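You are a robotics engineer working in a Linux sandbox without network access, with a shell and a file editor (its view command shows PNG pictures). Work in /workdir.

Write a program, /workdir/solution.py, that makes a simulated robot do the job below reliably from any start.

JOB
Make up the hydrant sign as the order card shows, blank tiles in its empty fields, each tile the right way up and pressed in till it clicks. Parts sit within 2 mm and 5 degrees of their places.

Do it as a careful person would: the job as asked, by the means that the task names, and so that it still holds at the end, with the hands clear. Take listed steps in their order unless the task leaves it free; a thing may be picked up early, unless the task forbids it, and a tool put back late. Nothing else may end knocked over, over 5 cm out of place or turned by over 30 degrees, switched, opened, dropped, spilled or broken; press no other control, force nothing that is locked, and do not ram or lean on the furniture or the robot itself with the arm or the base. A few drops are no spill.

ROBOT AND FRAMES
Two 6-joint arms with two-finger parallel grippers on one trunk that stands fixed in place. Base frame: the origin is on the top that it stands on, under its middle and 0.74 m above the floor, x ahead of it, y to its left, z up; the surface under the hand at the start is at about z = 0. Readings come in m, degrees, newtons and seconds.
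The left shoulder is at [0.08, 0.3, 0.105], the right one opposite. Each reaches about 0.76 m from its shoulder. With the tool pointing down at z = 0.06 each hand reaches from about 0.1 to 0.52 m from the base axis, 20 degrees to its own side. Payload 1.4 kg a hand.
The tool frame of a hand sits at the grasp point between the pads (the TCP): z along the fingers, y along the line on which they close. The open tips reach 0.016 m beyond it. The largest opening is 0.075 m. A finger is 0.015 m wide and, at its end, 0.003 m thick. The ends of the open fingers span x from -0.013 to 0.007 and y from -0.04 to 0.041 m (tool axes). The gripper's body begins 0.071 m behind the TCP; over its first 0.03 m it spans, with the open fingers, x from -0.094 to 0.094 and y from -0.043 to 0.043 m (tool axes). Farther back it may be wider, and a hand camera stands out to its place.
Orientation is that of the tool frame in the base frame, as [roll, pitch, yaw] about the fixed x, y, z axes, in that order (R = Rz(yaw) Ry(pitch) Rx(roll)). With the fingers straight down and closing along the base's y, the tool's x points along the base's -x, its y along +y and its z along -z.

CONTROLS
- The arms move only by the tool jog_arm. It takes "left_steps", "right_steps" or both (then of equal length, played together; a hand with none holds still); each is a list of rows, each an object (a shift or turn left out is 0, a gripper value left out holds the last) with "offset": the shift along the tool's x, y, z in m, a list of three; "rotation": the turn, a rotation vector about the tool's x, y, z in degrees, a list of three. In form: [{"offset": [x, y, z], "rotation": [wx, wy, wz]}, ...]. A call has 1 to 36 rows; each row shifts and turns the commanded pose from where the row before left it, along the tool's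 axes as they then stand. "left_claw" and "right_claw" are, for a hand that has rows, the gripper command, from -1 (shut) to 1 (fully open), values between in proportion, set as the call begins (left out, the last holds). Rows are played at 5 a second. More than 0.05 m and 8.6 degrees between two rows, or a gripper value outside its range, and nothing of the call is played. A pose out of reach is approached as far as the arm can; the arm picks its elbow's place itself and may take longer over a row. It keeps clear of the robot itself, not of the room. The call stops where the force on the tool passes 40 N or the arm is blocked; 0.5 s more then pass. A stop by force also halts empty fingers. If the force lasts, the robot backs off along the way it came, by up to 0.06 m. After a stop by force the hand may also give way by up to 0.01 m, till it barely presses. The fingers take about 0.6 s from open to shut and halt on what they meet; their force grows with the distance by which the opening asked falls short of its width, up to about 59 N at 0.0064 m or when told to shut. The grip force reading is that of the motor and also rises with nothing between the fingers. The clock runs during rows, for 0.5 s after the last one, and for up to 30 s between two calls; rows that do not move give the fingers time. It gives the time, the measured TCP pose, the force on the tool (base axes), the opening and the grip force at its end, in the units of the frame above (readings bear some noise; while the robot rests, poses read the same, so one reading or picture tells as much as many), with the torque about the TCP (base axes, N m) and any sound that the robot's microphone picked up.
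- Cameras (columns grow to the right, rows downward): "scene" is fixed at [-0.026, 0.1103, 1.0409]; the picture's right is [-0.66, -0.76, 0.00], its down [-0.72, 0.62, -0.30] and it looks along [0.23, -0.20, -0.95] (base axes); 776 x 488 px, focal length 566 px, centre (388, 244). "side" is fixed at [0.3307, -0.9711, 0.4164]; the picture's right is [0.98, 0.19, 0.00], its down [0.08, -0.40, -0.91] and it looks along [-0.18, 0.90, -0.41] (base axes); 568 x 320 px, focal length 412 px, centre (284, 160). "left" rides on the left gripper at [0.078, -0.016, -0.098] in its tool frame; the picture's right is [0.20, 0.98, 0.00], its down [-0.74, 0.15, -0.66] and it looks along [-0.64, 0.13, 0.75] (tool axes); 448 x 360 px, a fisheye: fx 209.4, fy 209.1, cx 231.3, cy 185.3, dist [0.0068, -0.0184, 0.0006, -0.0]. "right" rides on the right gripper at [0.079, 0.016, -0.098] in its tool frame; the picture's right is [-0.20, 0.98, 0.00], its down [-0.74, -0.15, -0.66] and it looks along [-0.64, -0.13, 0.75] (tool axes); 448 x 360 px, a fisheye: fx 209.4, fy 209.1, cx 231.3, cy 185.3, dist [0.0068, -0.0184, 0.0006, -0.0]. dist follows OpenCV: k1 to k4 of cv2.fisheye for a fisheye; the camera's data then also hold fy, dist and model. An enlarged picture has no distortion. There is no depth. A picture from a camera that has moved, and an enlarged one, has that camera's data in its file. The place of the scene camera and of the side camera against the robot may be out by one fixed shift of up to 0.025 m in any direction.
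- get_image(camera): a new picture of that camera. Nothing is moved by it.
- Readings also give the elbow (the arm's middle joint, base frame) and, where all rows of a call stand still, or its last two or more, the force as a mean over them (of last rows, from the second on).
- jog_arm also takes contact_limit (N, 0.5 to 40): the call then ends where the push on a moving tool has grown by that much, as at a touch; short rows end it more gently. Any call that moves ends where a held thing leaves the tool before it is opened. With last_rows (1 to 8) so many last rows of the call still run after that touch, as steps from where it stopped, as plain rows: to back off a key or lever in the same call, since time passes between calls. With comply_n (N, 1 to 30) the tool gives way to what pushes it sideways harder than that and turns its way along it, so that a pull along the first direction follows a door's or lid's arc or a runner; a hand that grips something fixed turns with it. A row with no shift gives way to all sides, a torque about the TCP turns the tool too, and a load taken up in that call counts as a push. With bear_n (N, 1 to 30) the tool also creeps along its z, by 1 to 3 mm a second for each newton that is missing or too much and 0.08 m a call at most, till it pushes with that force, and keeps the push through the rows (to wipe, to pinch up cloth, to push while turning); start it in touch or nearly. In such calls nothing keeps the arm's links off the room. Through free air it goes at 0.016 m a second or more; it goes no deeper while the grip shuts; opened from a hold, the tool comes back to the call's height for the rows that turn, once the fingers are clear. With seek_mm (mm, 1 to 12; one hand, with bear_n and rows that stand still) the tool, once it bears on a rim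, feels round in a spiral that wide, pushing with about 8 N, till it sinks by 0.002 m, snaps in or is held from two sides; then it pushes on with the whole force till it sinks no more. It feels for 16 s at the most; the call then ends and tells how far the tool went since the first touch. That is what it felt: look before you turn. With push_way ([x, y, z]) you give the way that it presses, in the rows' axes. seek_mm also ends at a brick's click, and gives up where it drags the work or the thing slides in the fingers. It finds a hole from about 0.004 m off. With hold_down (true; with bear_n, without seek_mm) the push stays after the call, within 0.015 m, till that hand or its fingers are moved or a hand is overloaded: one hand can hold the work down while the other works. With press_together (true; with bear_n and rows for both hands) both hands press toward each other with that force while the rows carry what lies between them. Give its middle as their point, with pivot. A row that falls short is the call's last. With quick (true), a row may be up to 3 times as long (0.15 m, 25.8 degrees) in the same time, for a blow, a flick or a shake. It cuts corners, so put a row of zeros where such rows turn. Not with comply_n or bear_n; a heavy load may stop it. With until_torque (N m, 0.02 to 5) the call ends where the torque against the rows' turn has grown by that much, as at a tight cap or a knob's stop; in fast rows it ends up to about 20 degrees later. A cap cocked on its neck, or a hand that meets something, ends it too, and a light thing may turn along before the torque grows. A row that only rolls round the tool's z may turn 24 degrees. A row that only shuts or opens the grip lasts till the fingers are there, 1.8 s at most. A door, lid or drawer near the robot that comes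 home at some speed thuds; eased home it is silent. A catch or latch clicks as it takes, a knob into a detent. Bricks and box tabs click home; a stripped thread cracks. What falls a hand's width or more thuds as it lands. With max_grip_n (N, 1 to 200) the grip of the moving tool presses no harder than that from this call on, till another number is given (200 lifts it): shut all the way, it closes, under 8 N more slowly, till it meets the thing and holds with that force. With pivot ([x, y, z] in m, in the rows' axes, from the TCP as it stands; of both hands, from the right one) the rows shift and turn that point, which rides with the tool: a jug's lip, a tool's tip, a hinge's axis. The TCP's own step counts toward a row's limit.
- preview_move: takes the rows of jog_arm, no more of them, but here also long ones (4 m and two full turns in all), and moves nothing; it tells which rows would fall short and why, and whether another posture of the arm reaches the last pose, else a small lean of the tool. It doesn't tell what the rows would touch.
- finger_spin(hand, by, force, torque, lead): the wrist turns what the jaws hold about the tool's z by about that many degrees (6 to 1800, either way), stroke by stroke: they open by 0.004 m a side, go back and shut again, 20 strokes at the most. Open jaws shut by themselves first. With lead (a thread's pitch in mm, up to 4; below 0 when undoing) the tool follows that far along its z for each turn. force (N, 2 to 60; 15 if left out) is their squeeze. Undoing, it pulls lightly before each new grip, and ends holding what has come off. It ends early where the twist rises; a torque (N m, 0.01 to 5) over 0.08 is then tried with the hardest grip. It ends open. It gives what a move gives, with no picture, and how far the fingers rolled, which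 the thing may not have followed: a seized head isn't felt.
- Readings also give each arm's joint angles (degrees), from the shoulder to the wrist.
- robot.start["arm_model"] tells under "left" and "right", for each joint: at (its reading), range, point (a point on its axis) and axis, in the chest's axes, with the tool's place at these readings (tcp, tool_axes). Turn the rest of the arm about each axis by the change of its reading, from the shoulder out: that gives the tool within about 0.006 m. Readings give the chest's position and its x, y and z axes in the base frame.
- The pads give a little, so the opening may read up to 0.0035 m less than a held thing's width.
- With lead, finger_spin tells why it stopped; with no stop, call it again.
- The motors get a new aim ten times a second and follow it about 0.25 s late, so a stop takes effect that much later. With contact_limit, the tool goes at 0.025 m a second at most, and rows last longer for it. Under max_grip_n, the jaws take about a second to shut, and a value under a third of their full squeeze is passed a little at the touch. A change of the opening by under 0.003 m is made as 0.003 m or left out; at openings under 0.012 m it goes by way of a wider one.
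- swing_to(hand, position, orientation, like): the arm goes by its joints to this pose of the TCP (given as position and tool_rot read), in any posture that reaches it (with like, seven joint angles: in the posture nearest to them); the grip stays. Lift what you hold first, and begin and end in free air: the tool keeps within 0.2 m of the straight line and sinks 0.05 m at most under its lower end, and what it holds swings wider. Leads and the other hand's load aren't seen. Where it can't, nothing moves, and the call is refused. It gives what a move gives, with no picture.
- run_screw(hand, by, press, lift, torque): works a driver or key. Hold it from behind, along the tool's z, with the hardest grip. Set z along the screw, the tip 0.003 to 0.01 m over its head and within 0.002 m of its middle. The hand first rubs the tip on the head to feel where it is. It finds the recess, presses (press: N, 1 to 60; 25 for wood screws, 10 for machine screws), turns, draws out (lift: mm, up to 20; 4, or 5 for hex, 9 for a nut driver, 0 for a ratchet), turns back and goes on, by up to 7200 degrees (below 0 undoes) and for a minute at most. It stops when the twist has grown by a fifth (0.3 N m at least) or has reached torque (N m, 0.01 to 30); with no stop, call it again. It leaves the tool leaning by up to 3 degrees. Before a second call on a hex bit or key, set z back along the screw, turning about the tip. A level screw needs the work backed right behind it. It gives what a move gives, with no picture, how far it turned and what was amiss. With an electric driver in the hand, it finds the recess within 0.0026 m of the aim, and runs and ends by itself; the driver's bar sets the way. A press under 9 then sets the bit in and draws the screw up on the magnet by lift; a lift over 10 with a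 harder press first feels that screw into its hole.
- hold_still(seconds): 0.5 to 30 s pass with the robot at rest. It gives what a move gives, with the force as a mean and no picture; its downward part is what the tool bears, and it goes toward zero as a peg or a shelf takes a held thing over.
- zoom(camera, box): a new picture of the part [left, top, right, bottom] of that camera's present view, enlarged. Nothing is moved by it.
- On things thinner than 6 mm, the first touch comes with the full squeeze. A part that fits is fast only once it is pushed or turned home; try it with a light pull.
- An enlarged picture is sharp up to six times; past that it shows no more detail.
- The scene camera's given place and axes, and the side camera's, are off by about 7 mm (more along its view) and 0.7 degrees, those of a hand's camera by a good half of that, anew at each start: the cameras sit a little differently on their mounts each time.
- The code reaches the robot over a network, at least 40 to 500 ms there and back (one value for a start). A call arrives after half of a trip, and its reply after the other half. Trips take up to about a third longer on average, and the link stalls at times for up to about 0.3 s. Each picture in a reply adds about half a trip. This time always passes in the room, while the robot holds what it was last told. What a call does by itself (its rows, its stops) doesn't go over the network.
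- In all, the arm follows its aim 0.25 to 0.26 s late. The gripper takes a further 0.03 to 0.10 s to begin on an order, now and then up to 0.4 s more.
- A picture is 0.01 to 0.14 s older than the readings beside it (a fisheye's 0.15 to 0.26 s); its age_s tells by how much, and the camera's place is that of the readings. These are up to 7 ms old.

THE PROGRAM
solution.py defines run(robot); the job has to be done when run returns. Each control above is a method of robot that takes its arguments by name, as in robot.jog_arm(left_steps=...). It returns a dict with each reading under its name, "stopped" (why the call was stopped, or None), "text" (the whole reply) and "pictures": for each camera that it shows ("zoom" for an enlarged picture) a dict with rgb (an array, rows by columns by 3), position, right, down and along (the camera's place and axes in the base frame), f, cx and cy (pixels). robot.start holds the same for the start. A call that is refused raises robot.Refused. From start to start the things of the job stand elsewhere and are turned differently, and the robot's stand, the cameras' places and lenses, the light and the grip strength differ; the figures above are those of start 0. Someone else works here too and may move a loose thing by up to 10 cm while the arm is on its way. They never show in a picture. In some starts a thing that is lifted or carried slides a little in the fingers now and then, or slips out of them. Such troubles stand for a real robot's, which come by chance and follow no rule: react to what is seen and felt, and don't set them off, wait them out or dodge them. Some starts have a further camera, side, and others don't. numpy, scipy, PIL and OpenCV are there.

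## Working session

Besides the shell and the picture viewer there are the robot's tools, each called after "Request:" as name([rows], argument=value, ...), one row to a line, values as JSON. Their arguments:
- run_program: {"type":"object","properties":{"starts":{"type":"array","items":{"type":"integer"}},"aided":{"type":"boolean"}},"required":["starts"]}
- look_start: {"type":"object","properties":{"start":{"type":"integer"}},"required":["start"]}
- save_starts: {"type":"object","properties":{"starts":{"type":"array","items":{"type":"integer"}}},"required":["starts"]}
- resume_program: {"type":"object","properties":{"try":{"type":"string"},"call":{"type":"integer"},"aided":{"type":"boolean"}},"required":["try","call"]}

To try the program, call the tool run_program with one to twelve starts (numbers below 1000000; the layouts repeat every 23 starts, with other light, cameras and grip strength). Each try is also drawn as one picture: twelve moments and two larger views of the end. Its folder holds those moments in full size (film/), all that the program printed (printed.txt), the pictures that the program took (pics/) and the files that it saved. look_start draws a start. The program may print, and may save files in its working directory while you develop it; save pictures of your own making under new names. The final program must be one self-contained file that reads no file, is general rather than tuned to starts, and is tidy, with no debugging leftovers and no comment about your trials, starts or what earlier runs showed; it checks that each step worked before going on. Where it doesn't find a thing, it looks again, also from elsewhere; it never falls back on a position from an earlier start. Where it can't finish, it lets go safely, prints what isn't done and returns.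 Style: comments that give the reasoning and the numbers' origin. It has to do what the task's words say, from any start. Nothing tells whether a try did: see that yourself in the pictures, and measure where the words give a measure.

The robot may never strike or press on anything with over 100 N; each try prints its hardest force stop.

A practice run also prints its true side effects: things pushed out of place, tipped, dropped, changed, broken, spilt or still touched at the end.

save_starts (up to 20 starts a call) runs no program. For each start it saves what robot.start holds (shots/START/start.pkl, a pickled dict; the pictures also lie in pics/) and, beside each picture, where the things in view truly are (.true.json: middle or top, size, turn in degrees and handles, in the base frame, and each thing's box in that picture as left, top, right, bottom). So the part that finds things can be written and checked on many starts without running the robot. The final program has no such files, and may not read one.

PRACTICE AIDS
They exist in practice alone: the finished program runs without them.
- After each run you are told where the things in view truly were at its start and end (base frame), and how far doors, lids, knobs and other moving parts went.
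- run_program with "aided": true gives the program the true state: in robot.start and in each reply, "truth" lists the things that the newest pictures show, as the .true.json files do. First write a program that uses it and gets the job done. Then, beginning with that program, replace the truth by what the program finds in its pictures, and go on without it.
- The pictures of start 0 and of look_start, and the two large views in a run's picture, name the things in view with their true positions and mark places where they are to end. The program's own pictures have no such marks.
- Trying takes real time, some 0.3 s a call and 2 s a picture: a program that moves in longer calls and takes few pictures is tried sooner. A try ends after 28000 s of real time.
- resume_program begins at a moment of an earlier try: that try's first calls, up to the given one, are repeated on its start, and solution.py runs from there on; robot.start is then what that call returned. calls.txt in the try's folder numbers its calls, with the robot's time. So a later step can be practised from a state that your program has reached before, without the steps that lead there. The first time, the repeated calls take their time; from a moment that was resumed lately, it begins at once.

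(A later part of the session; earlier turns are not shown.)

View /workdir/view/a.png

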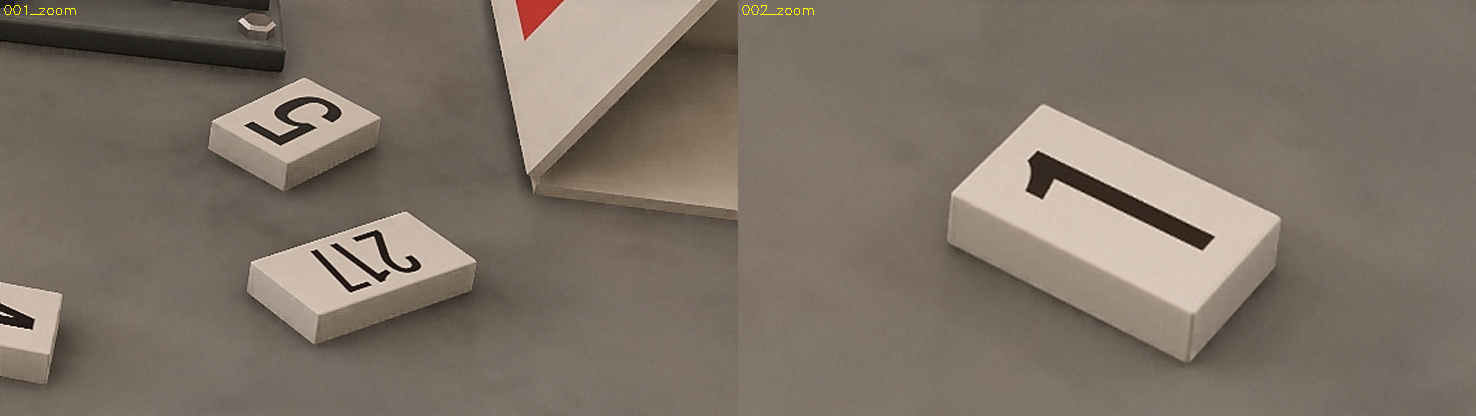

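```bash
cd /workdir; cat > dev/m2.py <<'E'
import cv2, numpy as np, json
from scipy.ndimage import map_coordinates, gaussian_filter
from scipy.optimize import least_squares
from scipy.spatial.transform import Rotation as Rot
def load(p):
    c=json.load(open(p+'.json')); c={k:(np.array(v) if isinstance(v,list) else v) for k,v in c.items()}
    c['rgb']=cv2.imread(p+'.png')[:,:,::-1].copy(); return c
# initial rectangles from the rectified picture (px -> mm)
def R(x0,y0,x1,y1): return [(x0-700)/5,(x1-700)/5,(550-y1)/5,(550-y0)/5]
rects=[R(206,175,332,366),R(390,175,517,366),R(527,175,653,366),R(664,175,791,366),R(935,189,1186,311)]
rects+=[R(a,467,b,659) for a,b in((196,323),(333,459),(470,531),(542,668),(734,860),(870,997),(1007,1068),(1078,1205))]
rects+=[R(a,726,b,917) for a,b in((465,591),(601,728),(738,799),(809,936))]
rects+=[R(198,409,1203,438),R(687,438,715,696),[-107,107,-82,82]]
rects=np.array(rects)
def proj(c,x,P):
    Q=Rot.from_rotvec(x[:3]).apply(P)+x[3:]
    return np.c_[Q[:,0]/Q[:,2]*c['f']+c['cx']-.5,Q[:,1]/Q[:,2]*c['f']+c['cy']-.5]
def init(c):
    Rc=np.array([c['right'],c['down'],c['along']])
    Rp=Rot.from_euler('z',-95,degrees=True).as_matrix()
    return np.r_[Rot.from_matrix(Rc@Rp).as_rotvec(),Rc@(np.array([326,-99.7,15])-c['position']*1000)]
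def pnp(c,o,u):
    K=np.array([[c['f'],0,c['cx']-.5],[0,c['f'],c['cy']-.5],[0,0,1]])
    ok,r,t=cv2.solvePnP(np.c_[np.array(o,float),np.zeros(len(o))],np.array(u,float),K,None,flags=cv2.SOLVEPNP_IPPE); return np.r_[r.ravel(),t.ravel()]
c1=load('runs/003_start0/pics/001_zoom')
x1=pnp(c1,[(-125,100),(125,100),(125,-100),(-125,-100)],[(157,236),(430,29),(611,220),(338,445)])
cams=[(c1,x1)]+[(load(f'runs/004_start0/pics/00{k}_zoom'),x1.copy()) for k in(3,4,5,6)]+[(load('runs/003_start0/pics/002_zoom'),x1.copy())]
def cor(i,k): r=rects[i]; return [(r[0],r[3]),(r[1],r[3]),(r[1],r[2]),(r[0],r[2])][k]
c=load('runs/003_start0/pics/010_zoom'); s=1.1
cams.append((c,pnp(c,[cor(18,2),cor(13,0),cor(3,1),cor(8,2),cor(5,3)],np.array([(1107-986,236),(1276-986,178),(1161-986,485),(1148-986,255),(1471-986,186)])/s)))
c=load('runs/003_start0/pics/015_zoom')
cams.append((c,pnp(c,[cor(18,2),cor(18,3),cor(3,2),cor(9,0),cor(10,1),cor(16,1)],np.array([(847-493,747-493),(848-493,764-493),(609-493,743-493),(689-493,766-493),(628-493,537-493),(866-493,544-493)])/s)))
def samples(rects):
    S=[]
    for i,r in enumerate(rects):
        for e in range(4):
            if i==18 and e==3: continue
            lo,hi=(r[2],r[3]) if e<2 else (r[0],r[1])
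            for t in np.arange(lo+2,hi-1.9,2.):
                if i==17 and e==2 and abs(t)<5: continue
                S.append((i,e,t))
    return np.array(S)
S=samples(rects); I=S[:,0].astype(int);E=S[:,1].astype(int)
def pts(rects):
    v=rects[I,E]; return np.where((E<2)[:,None],np.c_[v,S[:,2],0*v],np.c_[S[:,2],v,0*v])
N=np.array([[-1,0,0],[1,0,0],[0,-1,0],[0,1,0]])[E]*np.where(I==19,-1,1)[:,None] # toward bright
for it in range(6):
    obs=[]
    for c,x in cams:
        P=pts(rects); u=proj(c,x,P); T=np.cross(N,[0,0,1]); t=proj(c,x,P+T*.1)-u; t/=np.linalg.norm(t,axis=1)[:,None]; n=np.c_[-t[:,1],t[:,0]]
        n*=np.sign(((proj(c,x,P+N*.1)-u)*n).sum(1))[:,None]
        C=-Rot.from_rotvec(x[:3]).inv().apply(x[3:])
        vis=(I>=17)|(((C-P)*N).sum(1)>0)
        g=c['rgb'][...,1].astype(float); h,w=g.shape
        o=np.arange(-5,5.01,.25) if it<2 else np.arange(-3,3.01,.25)
        q=u[:,None]+o[None,:,None]*n[:,None]
        v=sum(map_coordinates(g,[q[...,1]+k*t[:,1,None],q[...,0]+k*t[:,0,None]],order=1) for k in(-2,-1,0,1,2))/5
        from scipy.ndimage import gaussian_filter1d
        d=gaussian_filter1d(v,3,axis=1,order=1,mode='nearest')*4; k=np.clip(d.argmax(1),1,len(o)-2); a=np.arange(len(k))
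        off=o[k]+.25*.5*(d[a,k-1]-d[a,k+1])/np.minimum(d[a,k-1]-2*d[a,k]+d[a,k+1],-1e-6)
        ok=vis&(u[:,0]>8)&(u[:,1]>8)&(u[:,0]<w-8)&(u[:,1]<h-8)&(d[a,k]>8)&(np.abs(off)<o[-2])
        obs.append((ok,u+n*off[:,None],n))
    r0=rects.copy()
    def res(z):
        rr=z[6*len(cams):].reshape(-1,4); P=pts(rr); out=[]
        for j,(c,_) in enumerate(cams):
            ok,uu,n=obs[j]; out.append(((proj(c,z[6*j:6*j+6],P[ok])-uu[ok])*n[ok]).sum(1))
        out.append((rr-r0).ravel()*(.05 if it>1 else 30)); out.append((rr[19]-[-107,107,-82,82])*30)
        return np.concatenate(out)
    z=least_squares(res,np.r_[np.concatenate([x for c,x in cams]),rects.ravel()],loss='soft_l1',f_scale=.3,x_scale='jac',max_nfev=15)
    cams=[(c,z.x[6*j:6*j+6]) for j,(c,_) in enumerate(cams)]; rects=z.x[6*len(cams):].reshape(-1,4)
    print(np.median(np.abs(z.fun)),[o[0].sum() for o in obs])
cnt=np.zeros((20,4),int)
for ok,_,_ in obs: np.add.at(cnt,(I[ok],E[ok]),1)
np.set_printoptions(suppress=True,precision=2,linewidth=200)
for i,r in enumerate(rects): print(i,r,'c',np.array([r[:2].mean(),r[2:].mean()]),'s',np.array([r[1]-r[0],r[3]-r[2]]),cnt[i])
for c,x in cams: print(-Rot.from_rotvec(x[:3]).inv().apply(x[3:]), np.degrees(Rot.from_matrix(np.array([c['right'],c['down'],c['along']]).T@Rot.from_rotvec(x[:3]).as_matrix()).as_euler('xyz')), c['position']*1000+np.array([c['right'],c['down'],c['along']]).T@x[3:])
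E
python3 dev/m2.py
```

```text
0.0792986858168016 [np.int64(1099), np.int64(778), np.int64(394), np.int64(475), np.int64(568), np.int64(830), np.int64(472), np.int64(505)]
0.060440969079790435 [np.int64(1099), np.int64(799), np.int64(394), np.int64(472), np.int64(560), np.int64(838), np.int64(561), np.int64(509)]
0.04939566109725881 [np.int64(1099), np.int64(799), np.int64(394), np.int64(472), np.int64(560), np.int64(838), np.int64(558), np.int64(509)]
0.04824392264702712 [np.int64(1099), np.int64(799), np.int64(394), np.int64(472), np.int64(560), np.int64(838), np.int64(558), np.int64(511)]
0.047621453389869145 [np.int64(1099), np.int64(799), np.int64(393), np.int64(473), np.int64(560), np.int64(837), np.int64(559), np.int64(512)]
0.04765365766239901 [np.int64(1099), np.int64(799), np.int64(393), np.int64(473), np.int64(560), np.int64(837), np.int64(559), np.int64(512)]
0 [-99.09 -73.73  36.7   75.  ] c [-86.41  55.85] s [25.36 38.3 ] [61 17 56  0]
1 [-62.16 -36.78  36.7   75.  ] c [-49.47  55.85] s [25.37 38.3 ] [54 33 57  0]
2 [-34.8   -9.36  36.7   75.  ] c [-22.08  55.85] s [25.44 38.3 ] [77 18 69  0]
3 [-7.44 18.03 36.69 75.  ] c [ 5.29 55.85] s [25.47 38.31] [96 16 77  0]
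4 [46.67 97.2  47.67 72.2 ] c [71.94 59.93] s [50.53 24.53] [24  0 67  0]
5 [-101.09  -75.71  -22.19   16.6 ] c [-88.4  -2.8] s [25.38 38.79] [72 36 55  0]
6 [-73.74 -48.35 -22.19  16.6 ] c [-61.04  -2.8 ] s [25.39 38.79] [72 36 63  0]
7 [-46.38 -33.94 -22.18  16.6 ] c [-40.16  -2.79] s [12.44 38.78] [80 18 30  0]
8 [-32.    -6.55 -22.19  16.6 ] c [-19.27  -2.8 ] s [25.45 38.79] [98 18 65  0]
9 [  6.53  32.02 -22.2   16.6 ] c [19.28 -2.8 ] s [25.49 38.8 ] [102  18  59   0]
10 [ 33.9   59.4  -22.19  16.6 ] c [46.65 -2.8 ] s [25.5  38.79] [108   0  58   0]
11 [ 61.26  73.6  -22.19  16.6 ] c [67.43 -2.79] s [12.34 38.79] [100   0  25   0]
12 [ 75.64 101.   -22.2   16.6 ] c [88.32 -2.8 ] s [25.36 38.8 ] [90  0 44  0]
13 [-47.28 -21.82 -74.1  -35.7 ] c [-34.55 -54.9 ] s [25.46 38.4 ] [90 16 55  6]
14 [-19.92   5.57 -74.1  -35.68] c [ -7.17 -54.89] s [25.49 38.42] [108  14  55  11]
15 [  7.44  19.96 -74.09 -35.66] c [ 13.7  -54.87] s [12.52 38.43] [107  13  25   5]
16 [ 21.82  47.33 -74.1  -35.63] c [ 34.57 -54.86] s [25.5  38.46] [94 12 48 11]
17 [-100.78  100.75   22.08   27.89] c [-0.02 24.98] s [201.53   5.81] [  5   2 539 558]
18 [ -2.9    2.9  -29.85  22.4 ] c [-0.   -3.73] s [ 5.8  52.25] [154 157   6   0]
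19 [-107.  107.  -82.   82.] c [0. 0.] s [214. 164.] [279 213 356 324]
[-216.77 -337.55 1003.07] [  0.39   0.66 -90.08] [318.11 -95.38  37.68]
[-216.24 -339.19 1003.8 ] [  0.32   0.63 -90.09] [318.45 -95.48  36.66]
[-216.63 -339.39 1003.7 ] [  0.31   0.65 -90.09] [318.46 -95.5   36.61]
[-216.63 -338.7  1003.93] [  0.34   0.65 -90.08] [318.45 -95.5   36.61]
[-216.36 -338.95 1003.87] [  0.33   0.63 -90.09] [318.45 -95.5   36.64]
[-216.77 -339.69 1003.28] [  0.28   0.66 -90.09] [318.33 -95.47  36.85]
[-34.91 -67.82 141.64] [ -0.32  -0.65 -90.17] [ 317.32 -122.51   18.59]
[ 57.97  -4.63 136.18] [  0.13  -0.7  -90.07] [ 319.42 -122.51   19.73]
```

```bash
cd /workdir; cat > dev/kin.py <<'E'
import numpy as np
from scipy.spatial.transform import Rotation as Rot
def pose(R=np.eye(3), p=(0,0,0)):
    T=np.eye(4); T[:3,:3]=R; T[:3,3]=p; return T
def rotv(v):
    v=np.asarray(v,float); a=np.sqrt(v@v)
    if a<1e-12: return np.eye(3)
    x,y,z=v/a; K=np.array([[0,-z,y],[z,0,-x],[-y,x,0]])
    return np.eye(3)+np.sin(a)*K+(1-np.cos(a))*K@K
def logr(R): return Rot.from_matrix(R).as_rotvec()
def inv(T): return pose(T[:3,:3].T,-T[:3,:3].T@T[:3,3])
def rz(deg): return rotv([0,0,np.radians(deg)])
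def down(p,yaw): return pose(rz(yaw)@np.diag([1.,-1,-1]),p)
def act(T,P): return np.asarray(P,float)@T[:3,:3].T+T[:3,3]
J=[0,1,3,4,5,6]
class Kin:
    def __init__(s,start,h):
        m=start['arm_model'][h]; c=np.array(start['chest position'])*1000
        s.q0=np.array(m['at'])[J]; s.lim=np.array(m['range'])[J]
        s.pt=np.array(m['point'])[J]*1000+c; s.ax=np.array(m['axis'])[J]; s.ax/=np.linalg.norm(s.ax,axis=1)[:,None]
        s.T0=pose(Rot.from_matrix(np.array(m['tool_axes']).T).as_matrix(),np.array(m['tcp'])*1000+c)
    def chain(s,q):
        T=np.eye(4); A=[];P=[]
        for a,p,d in zip(s.ax,s.pt,np.radians(q-s.q0)):
            A.append(T[:3,:3]@a);P.append(act(T,p)); R=rotv(a*d); T=T@pose(R,p-R@p)
        return T@s.T0,np.array(A),np.array(P)
    def fk(s,q): return s.chain(np.asarray(q,float))[0]
    def jac(s,q):
        T,A,P=s.chain(q); return T,np.vstack([np.cross(A,T[:3,3]-P).T,A.T])
    def ik(s,T,q):
        q=np.array(q,float)
        for _ in range(40):
            F,Jm=s.jac(q); e=np.r_[T[:3,3]-F[:3,3],logr(T[:3,:3]@F[:3,:3].T)]
            W=np.r_[1,1,1,200,200,200]; e=e*W; Jm=Jm*W[:,None]
            if e@e<1e-6: return q
            d=np.degrees(np.linalg.solve(Jm.T@Jm+np.eye(6)*10,Jm.T@e)); q+=d*min(1,25/np.abs(d).max())
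        return None
def read_pose(r,h): return pose(Rot.from_euler('xyz',r[h+'_tool_rot'],degrees=True).as_matrix(),np.array(r[h+'_position'])*1000)
def read_q(r,h): return np.array(r[h+'_joint angles'])[J]
E
python3 - <<'E'
import sys,pickle; sys.path.insert(0,'/workdir/dev')
from kin import *
np.set_printoptions(suppress=True,precision=1,linewidth=200)
d=pickle.load(open('/workdir/shots/0/start.pkl','rb'))
k=Kin(d,'right')
print(k.fk([32.2, 22.7, 91.6, 65.4, 89.7, 32.2]), k.fk([42.0, 22.0, 93.6, 64.7, 89.9, -47.9]))
for s in (1,5,9):
    d2=pickle.load(open(f'/workdir/shots/{s}/start.pkl','rb')); print(Kin(d2,'right').fk([42.0, 22.0, 93.6, 64.7, 89.9, -47.9])[:3,3])
for z in (20,60,100,140):
  print('z',z)
  for r in (30,60,90,120,200,300,400,450,480,500,520,540,560):
    out=[]
    for yaw in (180,-90):
        q=k.ik(down([60+r,-300,z],yaw),[0,25,75,80,90,0])
        out.append((q,((q>=k.lim[:,0])&(q<=k.lim[:,1])).all()) if q is not None else None)
    print(r,out)
E
```

```text
[[  -1.    -0.     0.   329.5]
 [  -0.     1.     0.  -101.6]
 [  -0.     0.    -1.    62.1]
 [   0.     0.     0.     1. ]] [[  -0.    -1.    -0.   330.6]
 [  -1.     0.    -0.  -100. ]
 [   0.     0.    -1.    57.9]
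 [   0.     0.     0.     1. ]]
[330.6 -99.9  57.8]
[ 330.6 -100.    57.9]
[330.5 -99.8  58. ]
z 20
30 [(array([  0.1, -48.4, 156.7,  71.7,  90. ,   0.1]), np.True_), (array([ 55.8, -55.9, 158. ,  77.9,  90. , -34.2]), np.True_)]
60 [(array([  0.1, -38. , 153.9,  64.1,  90. ,   0.1]), np.True_), (array([ 36.3, -48.2, 156.7,  71.5,  90. , -53.7]), np.True_)]
90 [(array([  0.1, -28.6, 150. ,  58.5,  90. ,   0.1]), np.True_), (array([ 26.1, -39.3, 154.3,  65. ,  90. , -63.9]), np.True_)]
120 [(array([  0. , -20. , 145.4,  54.6,  90. ,   0. ]), np.True_), (array([ 20.2, -30.4, 150.9,  59.5,  90. , -69.8]), np.True_)]
200 [(array([  0. ,  -0.8, 130.1,  50.7,  90. ,   0. ]), np.True_), (array([ 12.4,  -9.7, 138.1,  51.6,  90. , -77.6]), np.True_)]
300 [(array([  0. ,  19.8, 105.6,  54.6,  90. ,   0. ]), np.True_), (array([  8.4,  11.6, 116.3,  52. ,  90. , -81.6]), np.True_)]
400 [(array([ 0. , 41.6, 71.8, 66.6, 90. ,  0. ]), np.True_), (array([  6.3,  32. ,  87.6,  60.4,  90. , -83.7]), np.True_)]
450 [(array([ 0. , 57.3, 43.7, 79.1, 90. ,  0. ]), np.True_), (array([  5.6,  43.7,  68.2,  68.1,  90. , -84.4]), np.True_)]
480 [None, (array([  5.2,  52.6,  52.3,  75.1,  90. , -84.8]), np.True_)]
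500 [None, (array([  5. ,  61.1,  36.3,  82.6,  90. , -85. ]), np.True_)]
520 [None, None]
540 [None, None]
560 [None, None]
z 60
30 [(array([  0.1, -48.4, 147.6,  80.8,  90. ,   0.1]), np.True_), (array([ 55.8, -54.6, 148.7,  85.9,  90. , -34.2]), np.True_)]
60 [(array([  0.1, -39.5, 145.2,  74.3,  90. ,   0.1]), np.True_), (array([ 36.3, -48.3, 147.6,  80.7,  90. , -53.7]), np.True_)]
90 [(array([  0.1, -31.1, 141.9,  69.2,  90. ,   0.1]), np.True_), (array([ 26.1, -40.6, 145.6,  75.1,  90. , -63.9]), np.True_)]
120 [(array([  0. , -23.1, 137.8,  65.4,  90. ,   0. ]), np.True_), (array([ 20.2, -32.8, 142.6,  70.1,  90. , -69.8]), np.True_)]
200 [(array([  0. ,  -4.1, 123.5,  60.6,  90. ,   0. ]), np.True_), (array([ 12.4, -13.1, 131. ,  62. ,  90. , -77.6]), np.True_)]
300 [(array([ 0. , 17.3, 99.6, 63.2, 90. ,  0. ]), np.True_), (array([  8.4,   8.7, 110.2,  61.1,  90. , -81.6]), np.True_)]
400 [(array([ 0. , 40.6, 64.3, 75.1, 90. ,  0. ]), np.True_), (array([  6.3,  30.1,  81.2,  68.7,  90. , -83.7]), np.True_)]
450 [(array([ 0. , 61. , 27.3, 91.7, 90. ,  0. ]), np.False_), (array([  5.6,  43. ,  60.3,  76.7,  90. , -84.4]), np.True_)]
480 [None, (array([  5.2,  53.7,  41.2,  85.1,  90. , -84.8]), np.True_)]
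500 [None, None]
520 [None, None]
540 [None, None]
560 [None, None]
z 100
30 [(array([  0.1, -46.7, 138.1,  88.7,  90. ,   0.1]), np.False_), (array([ 55.8, -52. , 139. ,  93. ,  90. , -34.2]), np.False_)]
60 [(array([  0.1, -39.1, 135.9,  83.1,  90. ,   0.1]), np.True_), (array([ 36.3, -46.6, 138.1,  88.6,  90. , -53.7]), np.False_)]
90 [(array([  0.1, -31.5, 133. ,  78.5,  90. ,   0.1]), np.True_), (array([ 26.1, -40. , 136.3,  83.8,  90. , -63.9]), np.True_)]
120 [(array([  0. , -24.2, 129.2,  75. ,  90. ,   0. ]), np.True_), (array([ 20.2, -33. , 133.7,  79.4,  90. , -69.8]), np.True_)]
200 [(array([  0. ,  -5.8, 115.8,  70. ,  90. ,   0. ]), np.True_), (array([ 12.4, -14.6, 123. ,  71.6,  90. , -77.6]), np.True_)]
300 [(array([ 0. , 15.9, 92.1, 72. , 90. ,  0. ]), np.True_), (array([  8.4,   7.1, 102.8,  70.1,  90. , -81.6]), np.True_)]
400 [(array([ 0. , 41.4, 53.9, 84.7, 90. ,  0. ]), np.True_), (array([  6.3,  29.6,  72.9,  77.5,  90. , -83.7]), np.True_)]
450 [None, (array([  5.6,  44.2,  49. ,  86.8,  90. , -84.4]), np.True_)]
480 [None, None]
500 [None, None]
520 [None, None]
540 [None, None]
560 [None, None]
z 140
30 [(array([  0.1, -44. , 128. ,  96. ,  90. ,   0.1]), np.False_), (array([ 55.8, -48.6, 128.9,  99.7,  90. , -34.2]), np.False_)]
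60 [(array([  0.1, -37.2, 126.1,  91.2,  90. ,   0.1]), np.False_), (array([ 36.3, -43.9, 128. ,  95.9,  90. , -53.7]), np.False_)]
90 [(array([  0.1, -30.4, 123.3,  87.1,  90. ,   0.1]), np.True_), (array([ 26.1, -38.1, 126.3,  91.7,  90. , -63.9]), np.False_)]
120 [(array([  0. , -23.7, 119.8,  83.8,  90. ,   0. ]), np.True_), (array([ 20.2, -31.8, 123.9,  87.9,  90. , -69.8]), np.True_)]
200 [(array([  0. ,  -6.1, 106.9,  79.1,  90. ,   0. ]), np.True_), (array([ 12.4, -14.6, 113.9,  80.7,  90. , -77.6]), np.True_)]
300 [(array([ 0. , 16. , 82.9, 81.1, 90. ,  0. ]), np.True_), (array([  8.4,   6.8,  94. ,  79.2,  90. , -81.6]), np.True_)]
400 [(array([ 0. , 45.6, 37.2, 97.2, 90. ,  0. ]), np.False_), (array([  6.3,  30.7,  62. ,  87.3,  90. , -83.7]), np.True_)]
450 [None, (array([  5.6,  50.6,  27.9, 101.5,  90. , -84.4]), np.False_)]
480 [None, None]
500 [None, None]
520 [None, None]
540 [None, None]
560 [None, None]
```

```bash
cd /workdir; cat > dev/lib.py <<'E'
import numpy as np, cv2, pickle, json
from scipy.ndimage import map_coordinates, gaussian_filter1d
from scipy.spatial.transform import Rotation as Rot
from kin import *
np.set_printoptions(suppress=True,precision=2,linewidth=200)
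PLATE_Z=19.
FIELDS=[(x,56,25,38) for x in(-86.4,-49.4,-22,5.4)]+[(72,60,50,24)]
for x0,y in((-53.8,-3),(53.8,-3),(0,-55)):
    FIELDS+=[(x0+dx,y,w,38) for dx,w in((-34.6,25),(-7.2,25),(13.7,12),(34.6,25))]
FIELDS=np.array(FIELDS,float)
class Pic:
    def __init__(s,d):
        s.rgb=np.asarray(d['rgb']); s.h,s.w=s.rgb.shape[:2]
        R=Rot.from_matrix(np.array([d['right'],d['down'],d['along']],float).T).as_matrix()
        s.T=pose(R,np.array(d['position'])*1000); s.f=d['f']; s.fy=d.get('fy',s.f); s.c=np.array([d['cx'],d['cy']])-.5
        s.dist=d.get('dist') if d.get('model')=='fisheye' else None
        s.grey=s.rgb[...,1].astype(np.float32)
    def px(s,Q):
        Q=np.asarray(Q,float)
        if s.dist is None: return Q[...,:2]/np.maximum(Q[...,2:],1e-3)*s.f+s.c
        r=np.maximum(np.hypot(Q[...,0],Q[...,1]),1e-9); t=np.arctan2(r,Q[...,2]); k=s.dist
        td=t*(1+k[0]*t**2+k[1]*t**4+k[2]*t**6+k[3]*t**8)
        return Q[...,:2]*(td/r)[...,None]*[s.f,s.fy]+s.c
    def ray(s,u):
        u=(np.asarray(u,float)-s.c)/s.f
        return np.concatenate([u,np.ones(u.shape[:-1]+(1,))],-1)
    def flat(s,C,x0,x1,y0,y1,k,img=None):
        """C: plane frame in camera frame"""
        X,Y=np.meshgrid(x0+(np.arange(round((x1-x0)*k))+.5)/k,y1-(np.arange(round((y1-y0)*k))+.5)/k)
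        Q=act(C,np.stack([X,Y,0*X],-1)); u=s.px(Q).astype(np.float32)
        ok=(Q[...,2]>1)&(u[...,0]>=0)&(u[...,1]>=0)&(u[...,0]<=s.w-1)&(u[...,1]<=s.h-1)
        return cv2.remap(s.rgb if img is None else img,u[...,0],u[...,1],cv2.INTER_LINEAR,borderMode=cv2.BORDER_REPLICATE),ok
def loadpic(p):
    c=json.load(open(p+'.json')); c['rgb']=cv2.imread(p+'.png')[:,:,::-1].copy(); return Pic(c)
def redness(rgb):
    a=rgb.astype(np.float32); return (a[...,0]-np.maximum(a[...,1],a[...,2]))/(a[...,0]+20)
def plate_drawing(k,pad=0):
    im=np.zeros((round((200+2*pad)*k),round((250+2*pad)*k),2),np.float32); im[...,0]=.4
    def box(x,y,w,h,v):
        im[round((100+pad-y-h/2)*k):round((100+pad-y+h/2)*k),round((125+pad+x-w/2)*k):round((125+pad+x+w/2)*k)]=v
    box(0,0,250,200,(.25,1)); box(0,0,214,164,(1,0)); box(0,25,202,6,(.2,0)); box(0,-2.5,6,55,(.2,0))
    for f in FIELDS: box(*f,(.55,0))
    return im
def find_plate_coarse(pic,Tcam):
    C=inv(Tcam)@pose(p=(0,0,PLATE_Z)); x0,x1,y0,y1=-100,800,-800,800
    im,ok=pic.flat(C,x0,x1,y0,y1,1); red=((redness(im)>.3)&ok).astype(np.uint8)
    red=cv2.morphologyEx(red,cv2.MORPH_CLOSE,np.ones((3,3)))
    best=None
    for c in cv2.findContours(red,cv2.RETR_EXTERNAL,cv2.CHAIN_APPROX_SIMPLE)[0]:
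        (u,v),(a,b),ang=cv2.minAreaRect(c)
        if a<b: a,b,ang=b,a,ang+90
        if abs(a/250-1)>.1 or abs(b/200-1)>.1 or cv2.contourArea(cv2.convexHull(c))<.85*a*b: continue
        for t in(0,180):
            P=pose(rz(t-ang),(x0+u,y1-v,PLATE_Z)); S=np.diag([a/250,a/250,1,1])
            g,_=pic.flat(inv(Tcam)@P@S,-125,125,-100,100,1,pic.grey)
            sc=np.corrcoef(g[20:-20,20:-20].ravel(),plate_drawing(1)[20:-20,20:-20,0].ravel())[0,1]
            if best is None or sc>best[0]: best=(sc,P,a/250)
    return best
class Arm:
    def __init__(s,robot,h,log):
        s.robot=robot; s.h=h; s.kin=Kin(robot.start,h); s.r=robot.start; s.log=log
        s.cmd=s.T; s.fish=Pic(robot.start['pictures'][h]); s.mount=inv(s.T)@s.fish.T
    T=property(lambda s:read_pose(s.r,s.h)); q=property(lambda s:read_q(s.r,s.h))
    F=property(lambda s:np.array(s.r.get(s.h+'_mean force',s.r[s.h+'_wrist_force'])))
    def note(s,tag,r):
        s.r=r; s.log.append((tag,s.h,s.cmd.copy(),{k:v for k,v in r.items() if k not in('pictures',)}))
    def swing(s,T,like=None):
        q=s.kin.ik(T,s.q if like is None else like); kw={}
        if q is not None: kw['like']=np.insert(q,2,0).tolist()
        r=s.robot.swing_to(hand=s.h,position=(T[:3,3]/1000).tolist(),orientation=Rot.from_matrix(T[:3,:3]).as_euler('xyz',degrees=True).tolist(),**kw)
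        s.cmd=T.copy(); s.note('swing',r); return r
    def rows(s,Ts,claw=None,**kw):
        rows=[]; c=s.cmd
        for T in Ts:
            D=inv(c)@T; rows.append({'offset':(D[:3,3]/1000).tolist(),'rotation':np.degrees(logr(D[:3,:3])).tolist()}); c=T
        if claw is not None: kw[s.h+'_claw']=float(claw)
        r=s.robot.jog_arm(**{s.h+'_steps':rows},**kw); s.cmd=c.copy(); s.note('jog',r); return r
    def line(s,T,step=30,turn=8,rest=0,**kw):
        c=s.cmd; w=logr(c[:3,:3].T@T[:3,:3]); d=T[:3,3]-c[:3,3]
        n=int(max(1,np.ceil(np.linalg.norm(d)/step),np.ceil(np.degrees(np.linalg.norm(w))/turn)))
        Ts=[pose(c[:3,:3]@rotv(w*i/n),c[:3,3]+d*i/n) for i in range(1,n+1)]+[T]*rest
        for i in range(0,len(Ts),36): r=s.rows(Ts[i:i+36],**kw)
        return r
    def zoom(s,box,tag='zoom'):
        r=s.robot.zoom(camera=s.h,box=[int(b) for b in box]); p=Pic(r['pictures']['zoom']); s.log.append((tag,s.h,s.cmd.copy(),r['pictures']['zoom'])); return p
    def show(s,tag):
        r=s.r; h=s.h
        print(tag,'t',r['time_s'],'p',s.T[:3,3],'cmd-p',s.cmd[:3,3]-s.T[:3,3],'rot',r[h+'_tool_rot'],'F',s.F,'w',r[h+'_width'],r[h+'_grip_force'],r['stopped'] or '',{k:v for k,v in r.items() if not k.startswith(('left','right','chest')) and k not in('stopped','text','time_s','pictures','truth')} or '')
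def park(a):
    q=a.q; a.swing(a.kin.fk([q[0],0,100,80,90,0])); a.swing(a.kin.fk([-60,0,100,80,90,0])); a.swing(a.kin.fk([-120,10,95,75,90,0]))
def unpark(a):
    a.swing(a.kin.fk([-60,0,100,80,90,0])); a.swing(a.kin.fk([0,0,100,80,90,0]))
E
cat > solution.py <<'E'
import sys; sys.path.insert(0,'/workdir/dev')
from lib import *
def run(robot):
    log=[]; arms={h:Arm(robot,h,log) for h in('left','right')}
    for a in arms.values(): park(a)
    r=robot.get_image(camera='scene'); pic=Pic(r['pictures']['scene'])
    sc,P,s=find_plate_coarse(pic,pic.T); print(sc,P[:3,3],s)
    log.append(('plate',None,P,None))
    for h,a in arms.items():
        sg=1 if h=='left' else -1
        n=0
        for x,y,z,yaw in((0,0,100,180),(0,0,60,180),(0,0,50,sg*90),(60,40,45,sg*90),(-60,40,45,sg*90),(-60,-50,45,sg*90),(60,-50,45,sg*90),(0,0,60,sg*135),(0,0,60,sg*45)):
            T=down(act(P,[x,y,0])*[1,1,0]+[0,0,z],yaw); q=a.kin.ik(T,[30,20,90,70,90,0])
            if q is None or (q<a.kin.lim[:,0]+3).any() or (q>a.kin.lim[:,1]-3).any(): print('skip'); continue
            if not n: unpark(a); a.swing(down(T[:3,3]*[1,1,0]+[0,0,100],yaw))
            n+=1
            a.line(T,rest=3); a.show('at'); a.zoom([130,30,330,200])
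        if n:
            a.line(pose(p=(0,0,40))@a.cmd); a.swing(a.kin.fk([0,0,100,80,90,0])); park(a)
    pickle.dump(log,open('log.pkl','wb'))
E
python3 - <<'E'
import sys; sys.path.insert(0,'/workdir/dev')
from lib import *
for s in range(23):
    d=pickle.load(open(f'/workdir/shots/{s}/start.pkl','rb')); p=Pic(d['pictures']['scene']); b=find_plate_coarse(p,p.T)
    print(s,b and (round(b[0],2),b[1][:3,3],np.degrees(np.arctan2(b[1][1,0],b[1][0,0])).round(1),round(b[2],3)))
E
```

```text
0 (np.float64(0.89), array([324. , -98.5,  19. ]), np.float64(-90.0), 1.028)
1 None
2 None
3 (np.float64(0.89), array([319., -28.,  19.]), np.float64(-90.0), 1.024)
4 (np.float64(0.87), array([329.5, -51. ,  19. ]), np.float64(-90.0), 1.024)
5 (np.float64(0.91), array([330.43, -26.89,  19.  ]), np.float64(-89.6), 1.035)
6 (np.float64(0.86), array([317.5, -69. ,  19. ]), np.float64(-90.0), 1.04)
7 (np.float64(0.9), array([322.78, -22.01,  19.  ]), np.float64(-90.4), 1.022)
8 (np.float64(0.91), array([319.66, -31.75,  19.  ]), np.float64(-89.5), 1.025)
9 (np.float64(0.89), array([295.11,  77.65,  19.  ]), np.float64(-90.4), 1.017)
10 (np.float64(0.91), array([306.61,  36.27,  19.  ]), np.float64(-90.4), 1.02)
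11 (np.float64(0.91), array([316.01,  72.64,  19.  ]), np.float64(-90.3), 1.009)
12 (np.float64(0.89), array([311., -69.,  19.]), np.float64(-90.0), 1.0)
13 (np.float64(0.87), array([ 334.5, -105. ,   19. ]), np.float64(-90.0), 1.024)
14 (np.float64(0.89), array([306.68,  93.  ,  19.  ]), np.float64(-89.5), 1.03)
15 (np.float64(0.89), array([328.5, -79. ,  19. ]), np.float64(-90.0), 1.032)
16 (np.float64(0.87), array([325.5,  37.5,  19. ]), np.float64(-90.0), 1.012)
17 (np.float64(0.89), array([320.03, -22.34,  19.  ]), np.float64(-90.4), 1.017)
18 (np.float64(0.89), array([327.5, -22.5,  19. ]), np.float64(-90.0), 1.028)
19 None
20 (np.float64(0.85), array([305.5, 103.5,  19. ]), np.float64(-90.0), 1.036)
21 (np.float64(0.88), array([323.76, -30.5 ,  19.  ]), np.float64(-91.0), 1.024)
22 None
```

Request:
run_program(starts=[3,1,9])

```text
start 3: the program ran to its end; ended at 84 s after 55 calls; force stops 0; side effects: none; picture: runs/005_start3/film.png
truly, at the start (base frame, m): letter tile middle [0.238, -0.259, 0.005], turned -117.0 degrees; digit tile middle [0.173, 0.267, 0.005], turned -89.0 degrees; digit tile middle [0.449, -0.203, 0.005], turned -37.0 degrees; digit tile middle [0.19, 0.152, 0.005], turned -111.0 degrees; number tile middle [0.416, -0.308, 0.005], turned -6.0 degrees; digit tile middle [0.396, -0.377, 0.005], turned 51.0 degrees; digit tile middle [0.291, 0.17, 0.005], turned -81.0 degrees; comma tile middle [0.35, 0.309, 0.005], turned -83.0 degrees; digit tile middle [0.327, -0.256, 0.005], turned -88.0 degrees; blank tile middle [0.345, -0.206, 0.005], turned -95.0 degrees; blank tile middle [0.405, 0.228, 0.005], turned -72.0 degrees; narrow blank tile middle [0.15, -0.186, 0.005], turned -166.0 degrees; blank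 tile middle [0.169, 0.208, 0.005], turned -54.0 degrees; blank tile middle [0.447, 0.163, 0.005], turned -128.0 degrees; digit tile middle [0.318, 0.263, 0.005], turned -105.0 degrees; comma tile middle [0.198, -0.425, 0.005], turned 34.0 degrees
truly, at the end (base frame, m): letter tile middle [0.238, -0.259, 0.005], turned -117.0 degrees; digit tile middle [0.173, 0.267, 0.005], turned -89.0 degrees; digit tile middle [0.449, -0.203, 0.005], turned -37.0 degrees; digit tile middle [0.19, 0.152, 0.005], turned -111.0 degrees; number tile middle [0.416, -0.308, 0.005], turned -6.0 degrees; digit tile middle [0.396, -0.377, 0.005], turned 51.0 degrees; digit tile middle [0.291, 0.17, 0.005], turned -81.0 degrees; comma tile middle [0.35, 0.309, 0.005], turned -83.0 degrees; digit tile middle [0.327, -0.256, 0.005], turned -88.0 degrees; blank tile middle [0.345, -0.206, 0.005], turned -95.0 degrees; blank tile middle [0.405, 0.228, 0.005], turned -72.0 degrees; narrow blank tile middle [0.15, -0.186, 0.005], turned -166.0 degrees; blank tile middle [0.169, 0.208, 0.005], turned -54.0 degrees; blank tile middle [0.447, 0.163, 0.005], turned -128.0 degrees; digit tile middle [0.318, 0.263, 0.005], turned -105.0 degrees; comma tile middle [0.198, -0.425, 0.005], turned 34.0 degrees
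0.9160036357225382 [319.5 -28.   19. ] 1.0239998779296875
skip
at t 17.0 p [316.7 -29.1  56.5] cmd-p [2.8 1.1 3.5] rot [179.7, -0.9, 179.7] F [ 1.64 -1.67  0.07] w 0.0751 0.0  
at t 21.4 p [320.  -27.1  45.3] cmd-p [-0.5 -0.9  4.7] rot [-179.3, -0.8, 90.7] F [ 1.37 -1.83  0.43] w 0.0751 0.1  
skip
at t 24.0 p [358.   32.1  41.4] cmd-p [ 1.5 -0.1  3.6] rot [-179.4, -0.7, 90.1] F [ 1.8  -1.85  0.24] w 0.0751 0.0  
at t 26.6 p [270.2  32.6  42.2] cmd-p [-0.7 -0.6  2.8] rot [-179.4, -0.7, 89.7] F [ 0.7  -1.55  0.32] w 0.0751 0.0  
at t 29.3 p [271.1 -88.   48.4] cmd-p [-1.6  0.  -3.4] rot [179.9, 0.5, 89.7] F [-1.    2.26 -0.56] w 0.0751 0.0  
at t 32.5 p [318.9 -28.3  55.2] cmd-p [0.6 0.3 4.8] rot [-179.9, -0.6, 134.5] F [ 1.8  -2.14  0.32] w 0.0751 0.1  
at t 36.9 p [319.3 -26.6  55.6] cmd-p [ 0.2 -1.4  4.4] rot [-179.2, -0.1, 45.5] F [ 1.42 -1.58  0.23] w 0.0751 0.1  
at t 51.5 p [317.2 -26.6 103.1] cmd-p [ 2.3 -1.4 -3.1] rot [179.3, 0.4, -179.6] F [-1.76 -1.36 -0.57] w 0.0751 0.1  
at t 53.8 p [318.8 -25.3  66. ] cmd-p [ 0.7 -2.7 -6. ] rot [179.3, 0.4, -179.6] F [-0.31 -0.12  0.5 ] w 0.0751 0.1  
at t 58.2 p [320.  -28.9  47.1] cmd-p [-0.5  0.9  2.9] rot [179.6, -0.5, -90.4] F [1.18 1.24 0.07] w 0.0751 0.1  
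at t 60.8 p [357.8 -87.7  41.5] cmd-p [ 1.7 -0.3  3.5] rot [179.6, -0.5, -90.0] F [ 0.53  0.72 -0.07] w 0.0751 0.0  
at t 63.5 p [360.4  30.9  48.1] cmd-p [-0.9  1.1 -3.1] rot [-179.6, 0.5, -89.7] F [-1.61 -1.88 -0.41] w 0.0751 0.1  
at t 66.1 p [269.8  31.3  42.9] cmd-p [-0.3  0.7  2.1] rot [179.6, -0.5, -89.7] F [1.06 2.03 0.31] w 0.0751 0.1  
at t 68.9 p [267.7 -88.1  41.8] cmd-p [1.8 0.1 3.2] rot [179.7, -0.5, -90.0] F [0.88 1.24 0.06] w 0.0751 0.1  
at t 72.0 p [317.9 -28.3  62.3] cmd-p [ 1.6  0.3 -2.3] rot [-180.0, 0.3, -134.4] F [-1.63 -1.6  -0.6 ] w 0.0751 0.0  
at t 76.4 p [319.8 -28.6  57. ] cmd-p [-0.3  0.6  3. ] rot [179.3, -0.1, -45.7] F [1.22 1.19 0.3 ] w 0.0751 0.0

start 1: the program ran to its end; ended at 48 s after 33 calls; force stops 0; side effects: none; picture: runs/005_start1/film.png
truly, at the start (base frame, m): letter tile middle [0.149, -0.446, 0.005], turned -62.0 degrees; digit tile middle [0.273, 0.129, 0.005], turned -54.0 degrees; digit tile middle [0.404, -0.417, 0.005], turned 162.0 degrees; digit tile middle [0.141, -0.085, 0.005], turned -121.0 degrees; number tile middle [0.43, -0.521, 0.005], turned 99.0 degrees; digit tile middle [0.309, -0.534, 0.005], turned 38.0 degrees; digit tile middle [0.326, -0.024, 0.005], turned -97.0 degrees; comma tile middle [0.13, -0.007, 0.005], turned -88.0 degrees; digit tile middle [0.246, -0.425, 0.005], turned -108.0 degrees; blank tile middle [0.314, -0.415, 0.005], turned -66.0 degrees; blank tile middle [0.481, 0.026, 0.005], turned -109.0 degrees; narrow blank tile middle [0.151, -0.289, 0.005], turned 157.0 degrees; blank tile middle [0.213, -0.051, 0.005], turned -68.0 degrees; blank tile middle [0.424, 0.118, 0.005], turned -95.0 degrees; digit tile middle [0.252, 0.018, 0.005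], turned -115.0 degrees; comma tile middle [0.145, -0.563, 0.005], turned 37.0 degrees
truly, at the end (base frame, m): letter tile middle [0.149, -0.446, 0.005], turned -62.0 degrees; digit tile middle [0.273, 0.129, 0.005], turned -54.0 degrees; digit tile middle [0.404, -0.417, 0.005], turned 162.0 degrees; digit tile middle [0.141, -0.085, 0.005], turned -121.0 degrees; number tile middle [0.43, -0.521, 0.005], turned 99.0 degrees; digit tile middle [0.309, -0.534, 0.005], turned 38.0 degrees; digit tile middle [0.326, -0.024, 0.005], turned -97.0 degrees; comma tile middle [0.13, -0.007, 0.005], turned -88.0 degrees; digit tile middle [0.246, -0.425, 0.005], turned -108.0 degrees; blank tile middle [0.314, -0.415, 0.005], turned -66.0 degrees; blank tile middle [0.481, 0.026, 0.005], turned -109.0 degrees; narrow blank tile middle [0.151, -0.289, 0.005], turned 157.0 degrees; blank tile middle [0.213, -0.051, 0.005], turned -68.0 degrees; blank tile middle [0.424, 0.118, 0.005], turned -95.0 degrees; digit tile middle [0.252, 0.018, 0.005], turned -115.0 degrees; comma tile middle [0.145, -0.563, 0.005], turned 37.0 degrees
0.9039049883585002 [ 313.2  -235.86   19.  ] 1.00522412109375
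skip
skip
skip
skip
skip
skip
skip
skip
skip
at t 16.0 p [ 314.1 -235.2  104. ] cmd-p [-0.9  -0.66 -4.  ] rot [179.6, 0.5, -179.7] F [-0.07 -0.06  0.52] w 0.0751 0.1  
at t 18.3 p [ 314.3 -235.    62.7] cmd-p [-1.1  -0.86 -2.7 ] rot [179.6, 0.5, -179.7] F [ 0.3  -0.22  0.63] w 0.0751 0.2  
at t 22.6 p [ 314.3 -236.8   50.1] cmd-p [-1.1   0.94 -0.1 ] rot [179.7, 0.0, -90.5] F [ 0.75 -0.08  0.13] w 0.0751 0.0  
at t 25.0 p [ 350.4 -296.5   45.1] cmd-p [ 3.76  1.29 -0.1 ] rot [179.7, -0.2, -90.3] F [-1.47 -0.12 -0.39] w 0.0751 0.0  
at t 27.9 p [ 352.6 -177.3   46.4] cmd-p [-0.37  2.08 -1.4 ] rot [-179.8, 0.3, -90.0] F [-1.51 -0.77 -0.32] w 0.0751 0.0  
at t 30.4 p [ 263.2 -177.3   45.7] cmd-p [-0.96  0.63 -0.7 ] rot [179.5, 0.0, -90.0] F [1.06 0.64 0.31] w 0.0751 0.1  
at t 33.0 p [ 268.4 -296.9   46.6] cmd-p [-4.23  0.24 -1.6 ] rot [-179.7, 0.0, -90.3] F [0.99 0.59 0.06] w 0.0751 0.0  
at t 36.1 p [ 312.2 -237.7   60.3] cmd-p [ 1.    1.84 -0.3 ] rot [-180.0, 0.0, -134.8] F [-1.21 -0.54  0.06] w 0.0751 0.1  
at t 40.4 p [ 316.3 -234.9   60.3] cmd-p [-3.1  -0.96 -0.3 ] rot [-180.0, 0.1, -45.3] F [0.98 0.44 0.24] w 0.0751 0.2

start 9: the program crashed; ended at 54 s after 36 calls; force stops 0; side effects: none; picture: runs/005_start9/film.png
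truly, at the start (base frame, m): letter tile middle [0.143, -0.093, 0.005], turned -52.0 degrees; digit tile middle [0.269, 0.428, 0.005], turned -90.0 degrees; digit tile middle [0.369, -0.163, 0.005], turned -75.0 degrees; digit tile middle [0.113, 0.136, 0.005], turned -101.0 degrees; number tile middle [0.37, -0.248, 0.005], turned -79.0 degrees; digit tile middle [0.218, -0.185, 0.005], turned 68.0 degrees; digit tile middle [0.261, 0.273, 0.005], turned -89.0 degrees; comma tile middle [0.345, 0.264, 0.005], turned -122.0 degrees; digit tile middle [0.286, -0.169, 0.005], turned -109.0 degrees; blank tile middle [0.329, -0.102, 0.005], turned -90.0 degrees; blank tile middle [0.41, 0.318, 0.005], turned -85.0 degrees; narrow blank tile middle [0.125, 0.002, 0.005], turned -72.0 degrees; blank tile middle [0.166, 0.238, 0.005], turned -90.0 degrees; blank tile middle [0.442, 0.381, 0.005], turned -93.0 degrees; digit tile middle [0.315, 0.351, 0.005], turned -87.0 degrees; comma tile middle [0.148, -0.179, 0.005], turned 163.0 degrees
truly, at the end (base frame, m): letter tile middle [0.143, -0.093, 0.005], turned -52.0 degrees; digit tile middle [0.269, 0.428, 0.005], turned -90.0 degrees; digit tile middle [0.369, -0.163, 0.005], turned -75.0 degrees; digit tile middle [0.113, 0.136, 0.005], turned -101.0 degrees; number tile middle [0.37, -0.248, 0.005], turned -79.0 degrees; digit tile middle [0.218, -0.185, 0.005], turned 68.0 degrees; digit tile middle [0.261, 0.273, 0.005], turned -89.0 degrees; comma tile middle [0.345, 0.264, 0.005], turned -122.0 degrees; digit tile middle [0.286, -0.169, 0.005], turned -109.0 degrees; blank tile middle [0.329, -0.102, 0.005], turned -90.0 degrees; blank tile middle [0.41, 0.318, 0.005], turned -85.0 degrees; narrow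 blank tile middle [0.125, 0.002, 0.005], turned -72.0 degrees; blank tile middle [0.166, 0.238, 0.005], turned -90.0 degrees; blank tile middle [0.442, 0.381, 0.005], turned -93.0 degrees; digit tile middle [0.315, 0.351, 0.005], turned -87.0 degrees; comma tile middle [0.148, -0.179, 0.005], turned 163.0 degrees
0.8915737094065831 [295.14  77.48  19.  ] 1.0175904541015626
at t 16.9 p [291.8  78.1 101.3] cmd-p [ 3.34 -0.62 -1.3 ] rot [-179.8, -0.4, 179.7] F [-0.97  0.87 -0.46] w 0.075 0.1  
at t 19.3 p [294.4  76.5  64.6] cmd-p [ 0.74  0.98 -4.6 ] rot [-179.4, 0.1, 179.8] F [-0.05 -0.23  0.29] w 0.075 0.0  
at t 23.6 p [295.8  78.7  48.4] cmd-p [-0.66 -1.22  1.6 ] rot [-179.5, -0.4, 90.5] F [ 1.15 -1.05  0.2 ] w 0.075 0.1  
at t 26.2 p [333.1  18.7  47.6] cmd-p [ 1.46 -1.61 -2.6 ] rot [179.9, 0.3, 90.1] F [-0.67  1.5  -0.07] w 0.075 0.1  
at t 29.2 p [335.3 137.5  43. ] cmd-p [ 0.43 -0.41  2.  ] rot [-179.6, -0.5, 90.2] F [ 1.14 -0.66 -0.09] w 0.075 0.0  
at t 31.9 p [246.7 137.5  43.9] cmd-p [-0.97  0.47  1.1 ] rot [-179.6, -0.3, 90.0] F [ 0.71 -0.86  0.12] w 0.075 0.1  
at t 34.7 p [244.9  18.7  44.8] cmd-p [-0.34 -0.73  0.2 ] rot [-179.9, 0.4, 90.1] F [-0.31  1.28 -0.31] w 0.075 0.2  
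at t 37.8 p [295.4  76.3  57.2] cmd-p [-0.26  1.18  2.8 ] rot [179.9, -0.3, 134.6] F [ 1.03 -0.84  0.12] w 0.075 0.1  
at t 42.2 p [295.9  79.   59. ] cmd-p [-0.76 -1.52  1.  ] rot [-179.4, -0.1, 45.6] F [ 1.22 -0.87  0.14] w 0.075 0.0  
skip
Traceback (most recent call last):
  File "solution.py", line 15, in run
    if not n: unpark(a); a.swing(down(T[:3,3]*[1,1,0]+[0,0,100],yaw))
                         ~~~~~~~^^^^^^^^^^^^^^^^^^^^^^^^^^^^^^^^^^^^^
  File "/workdir/dev/lib.py", line 70, in swing
    r=s.robot.swing_to(hand=s.h,position=(T[:3,3]/1000).tolist(),orientation=Rot.from_matrix(T[:3,:3]).as_euler('xyz',degrees=True).tolist(),**kw)
Refused: it found no way there; nothing moved
```

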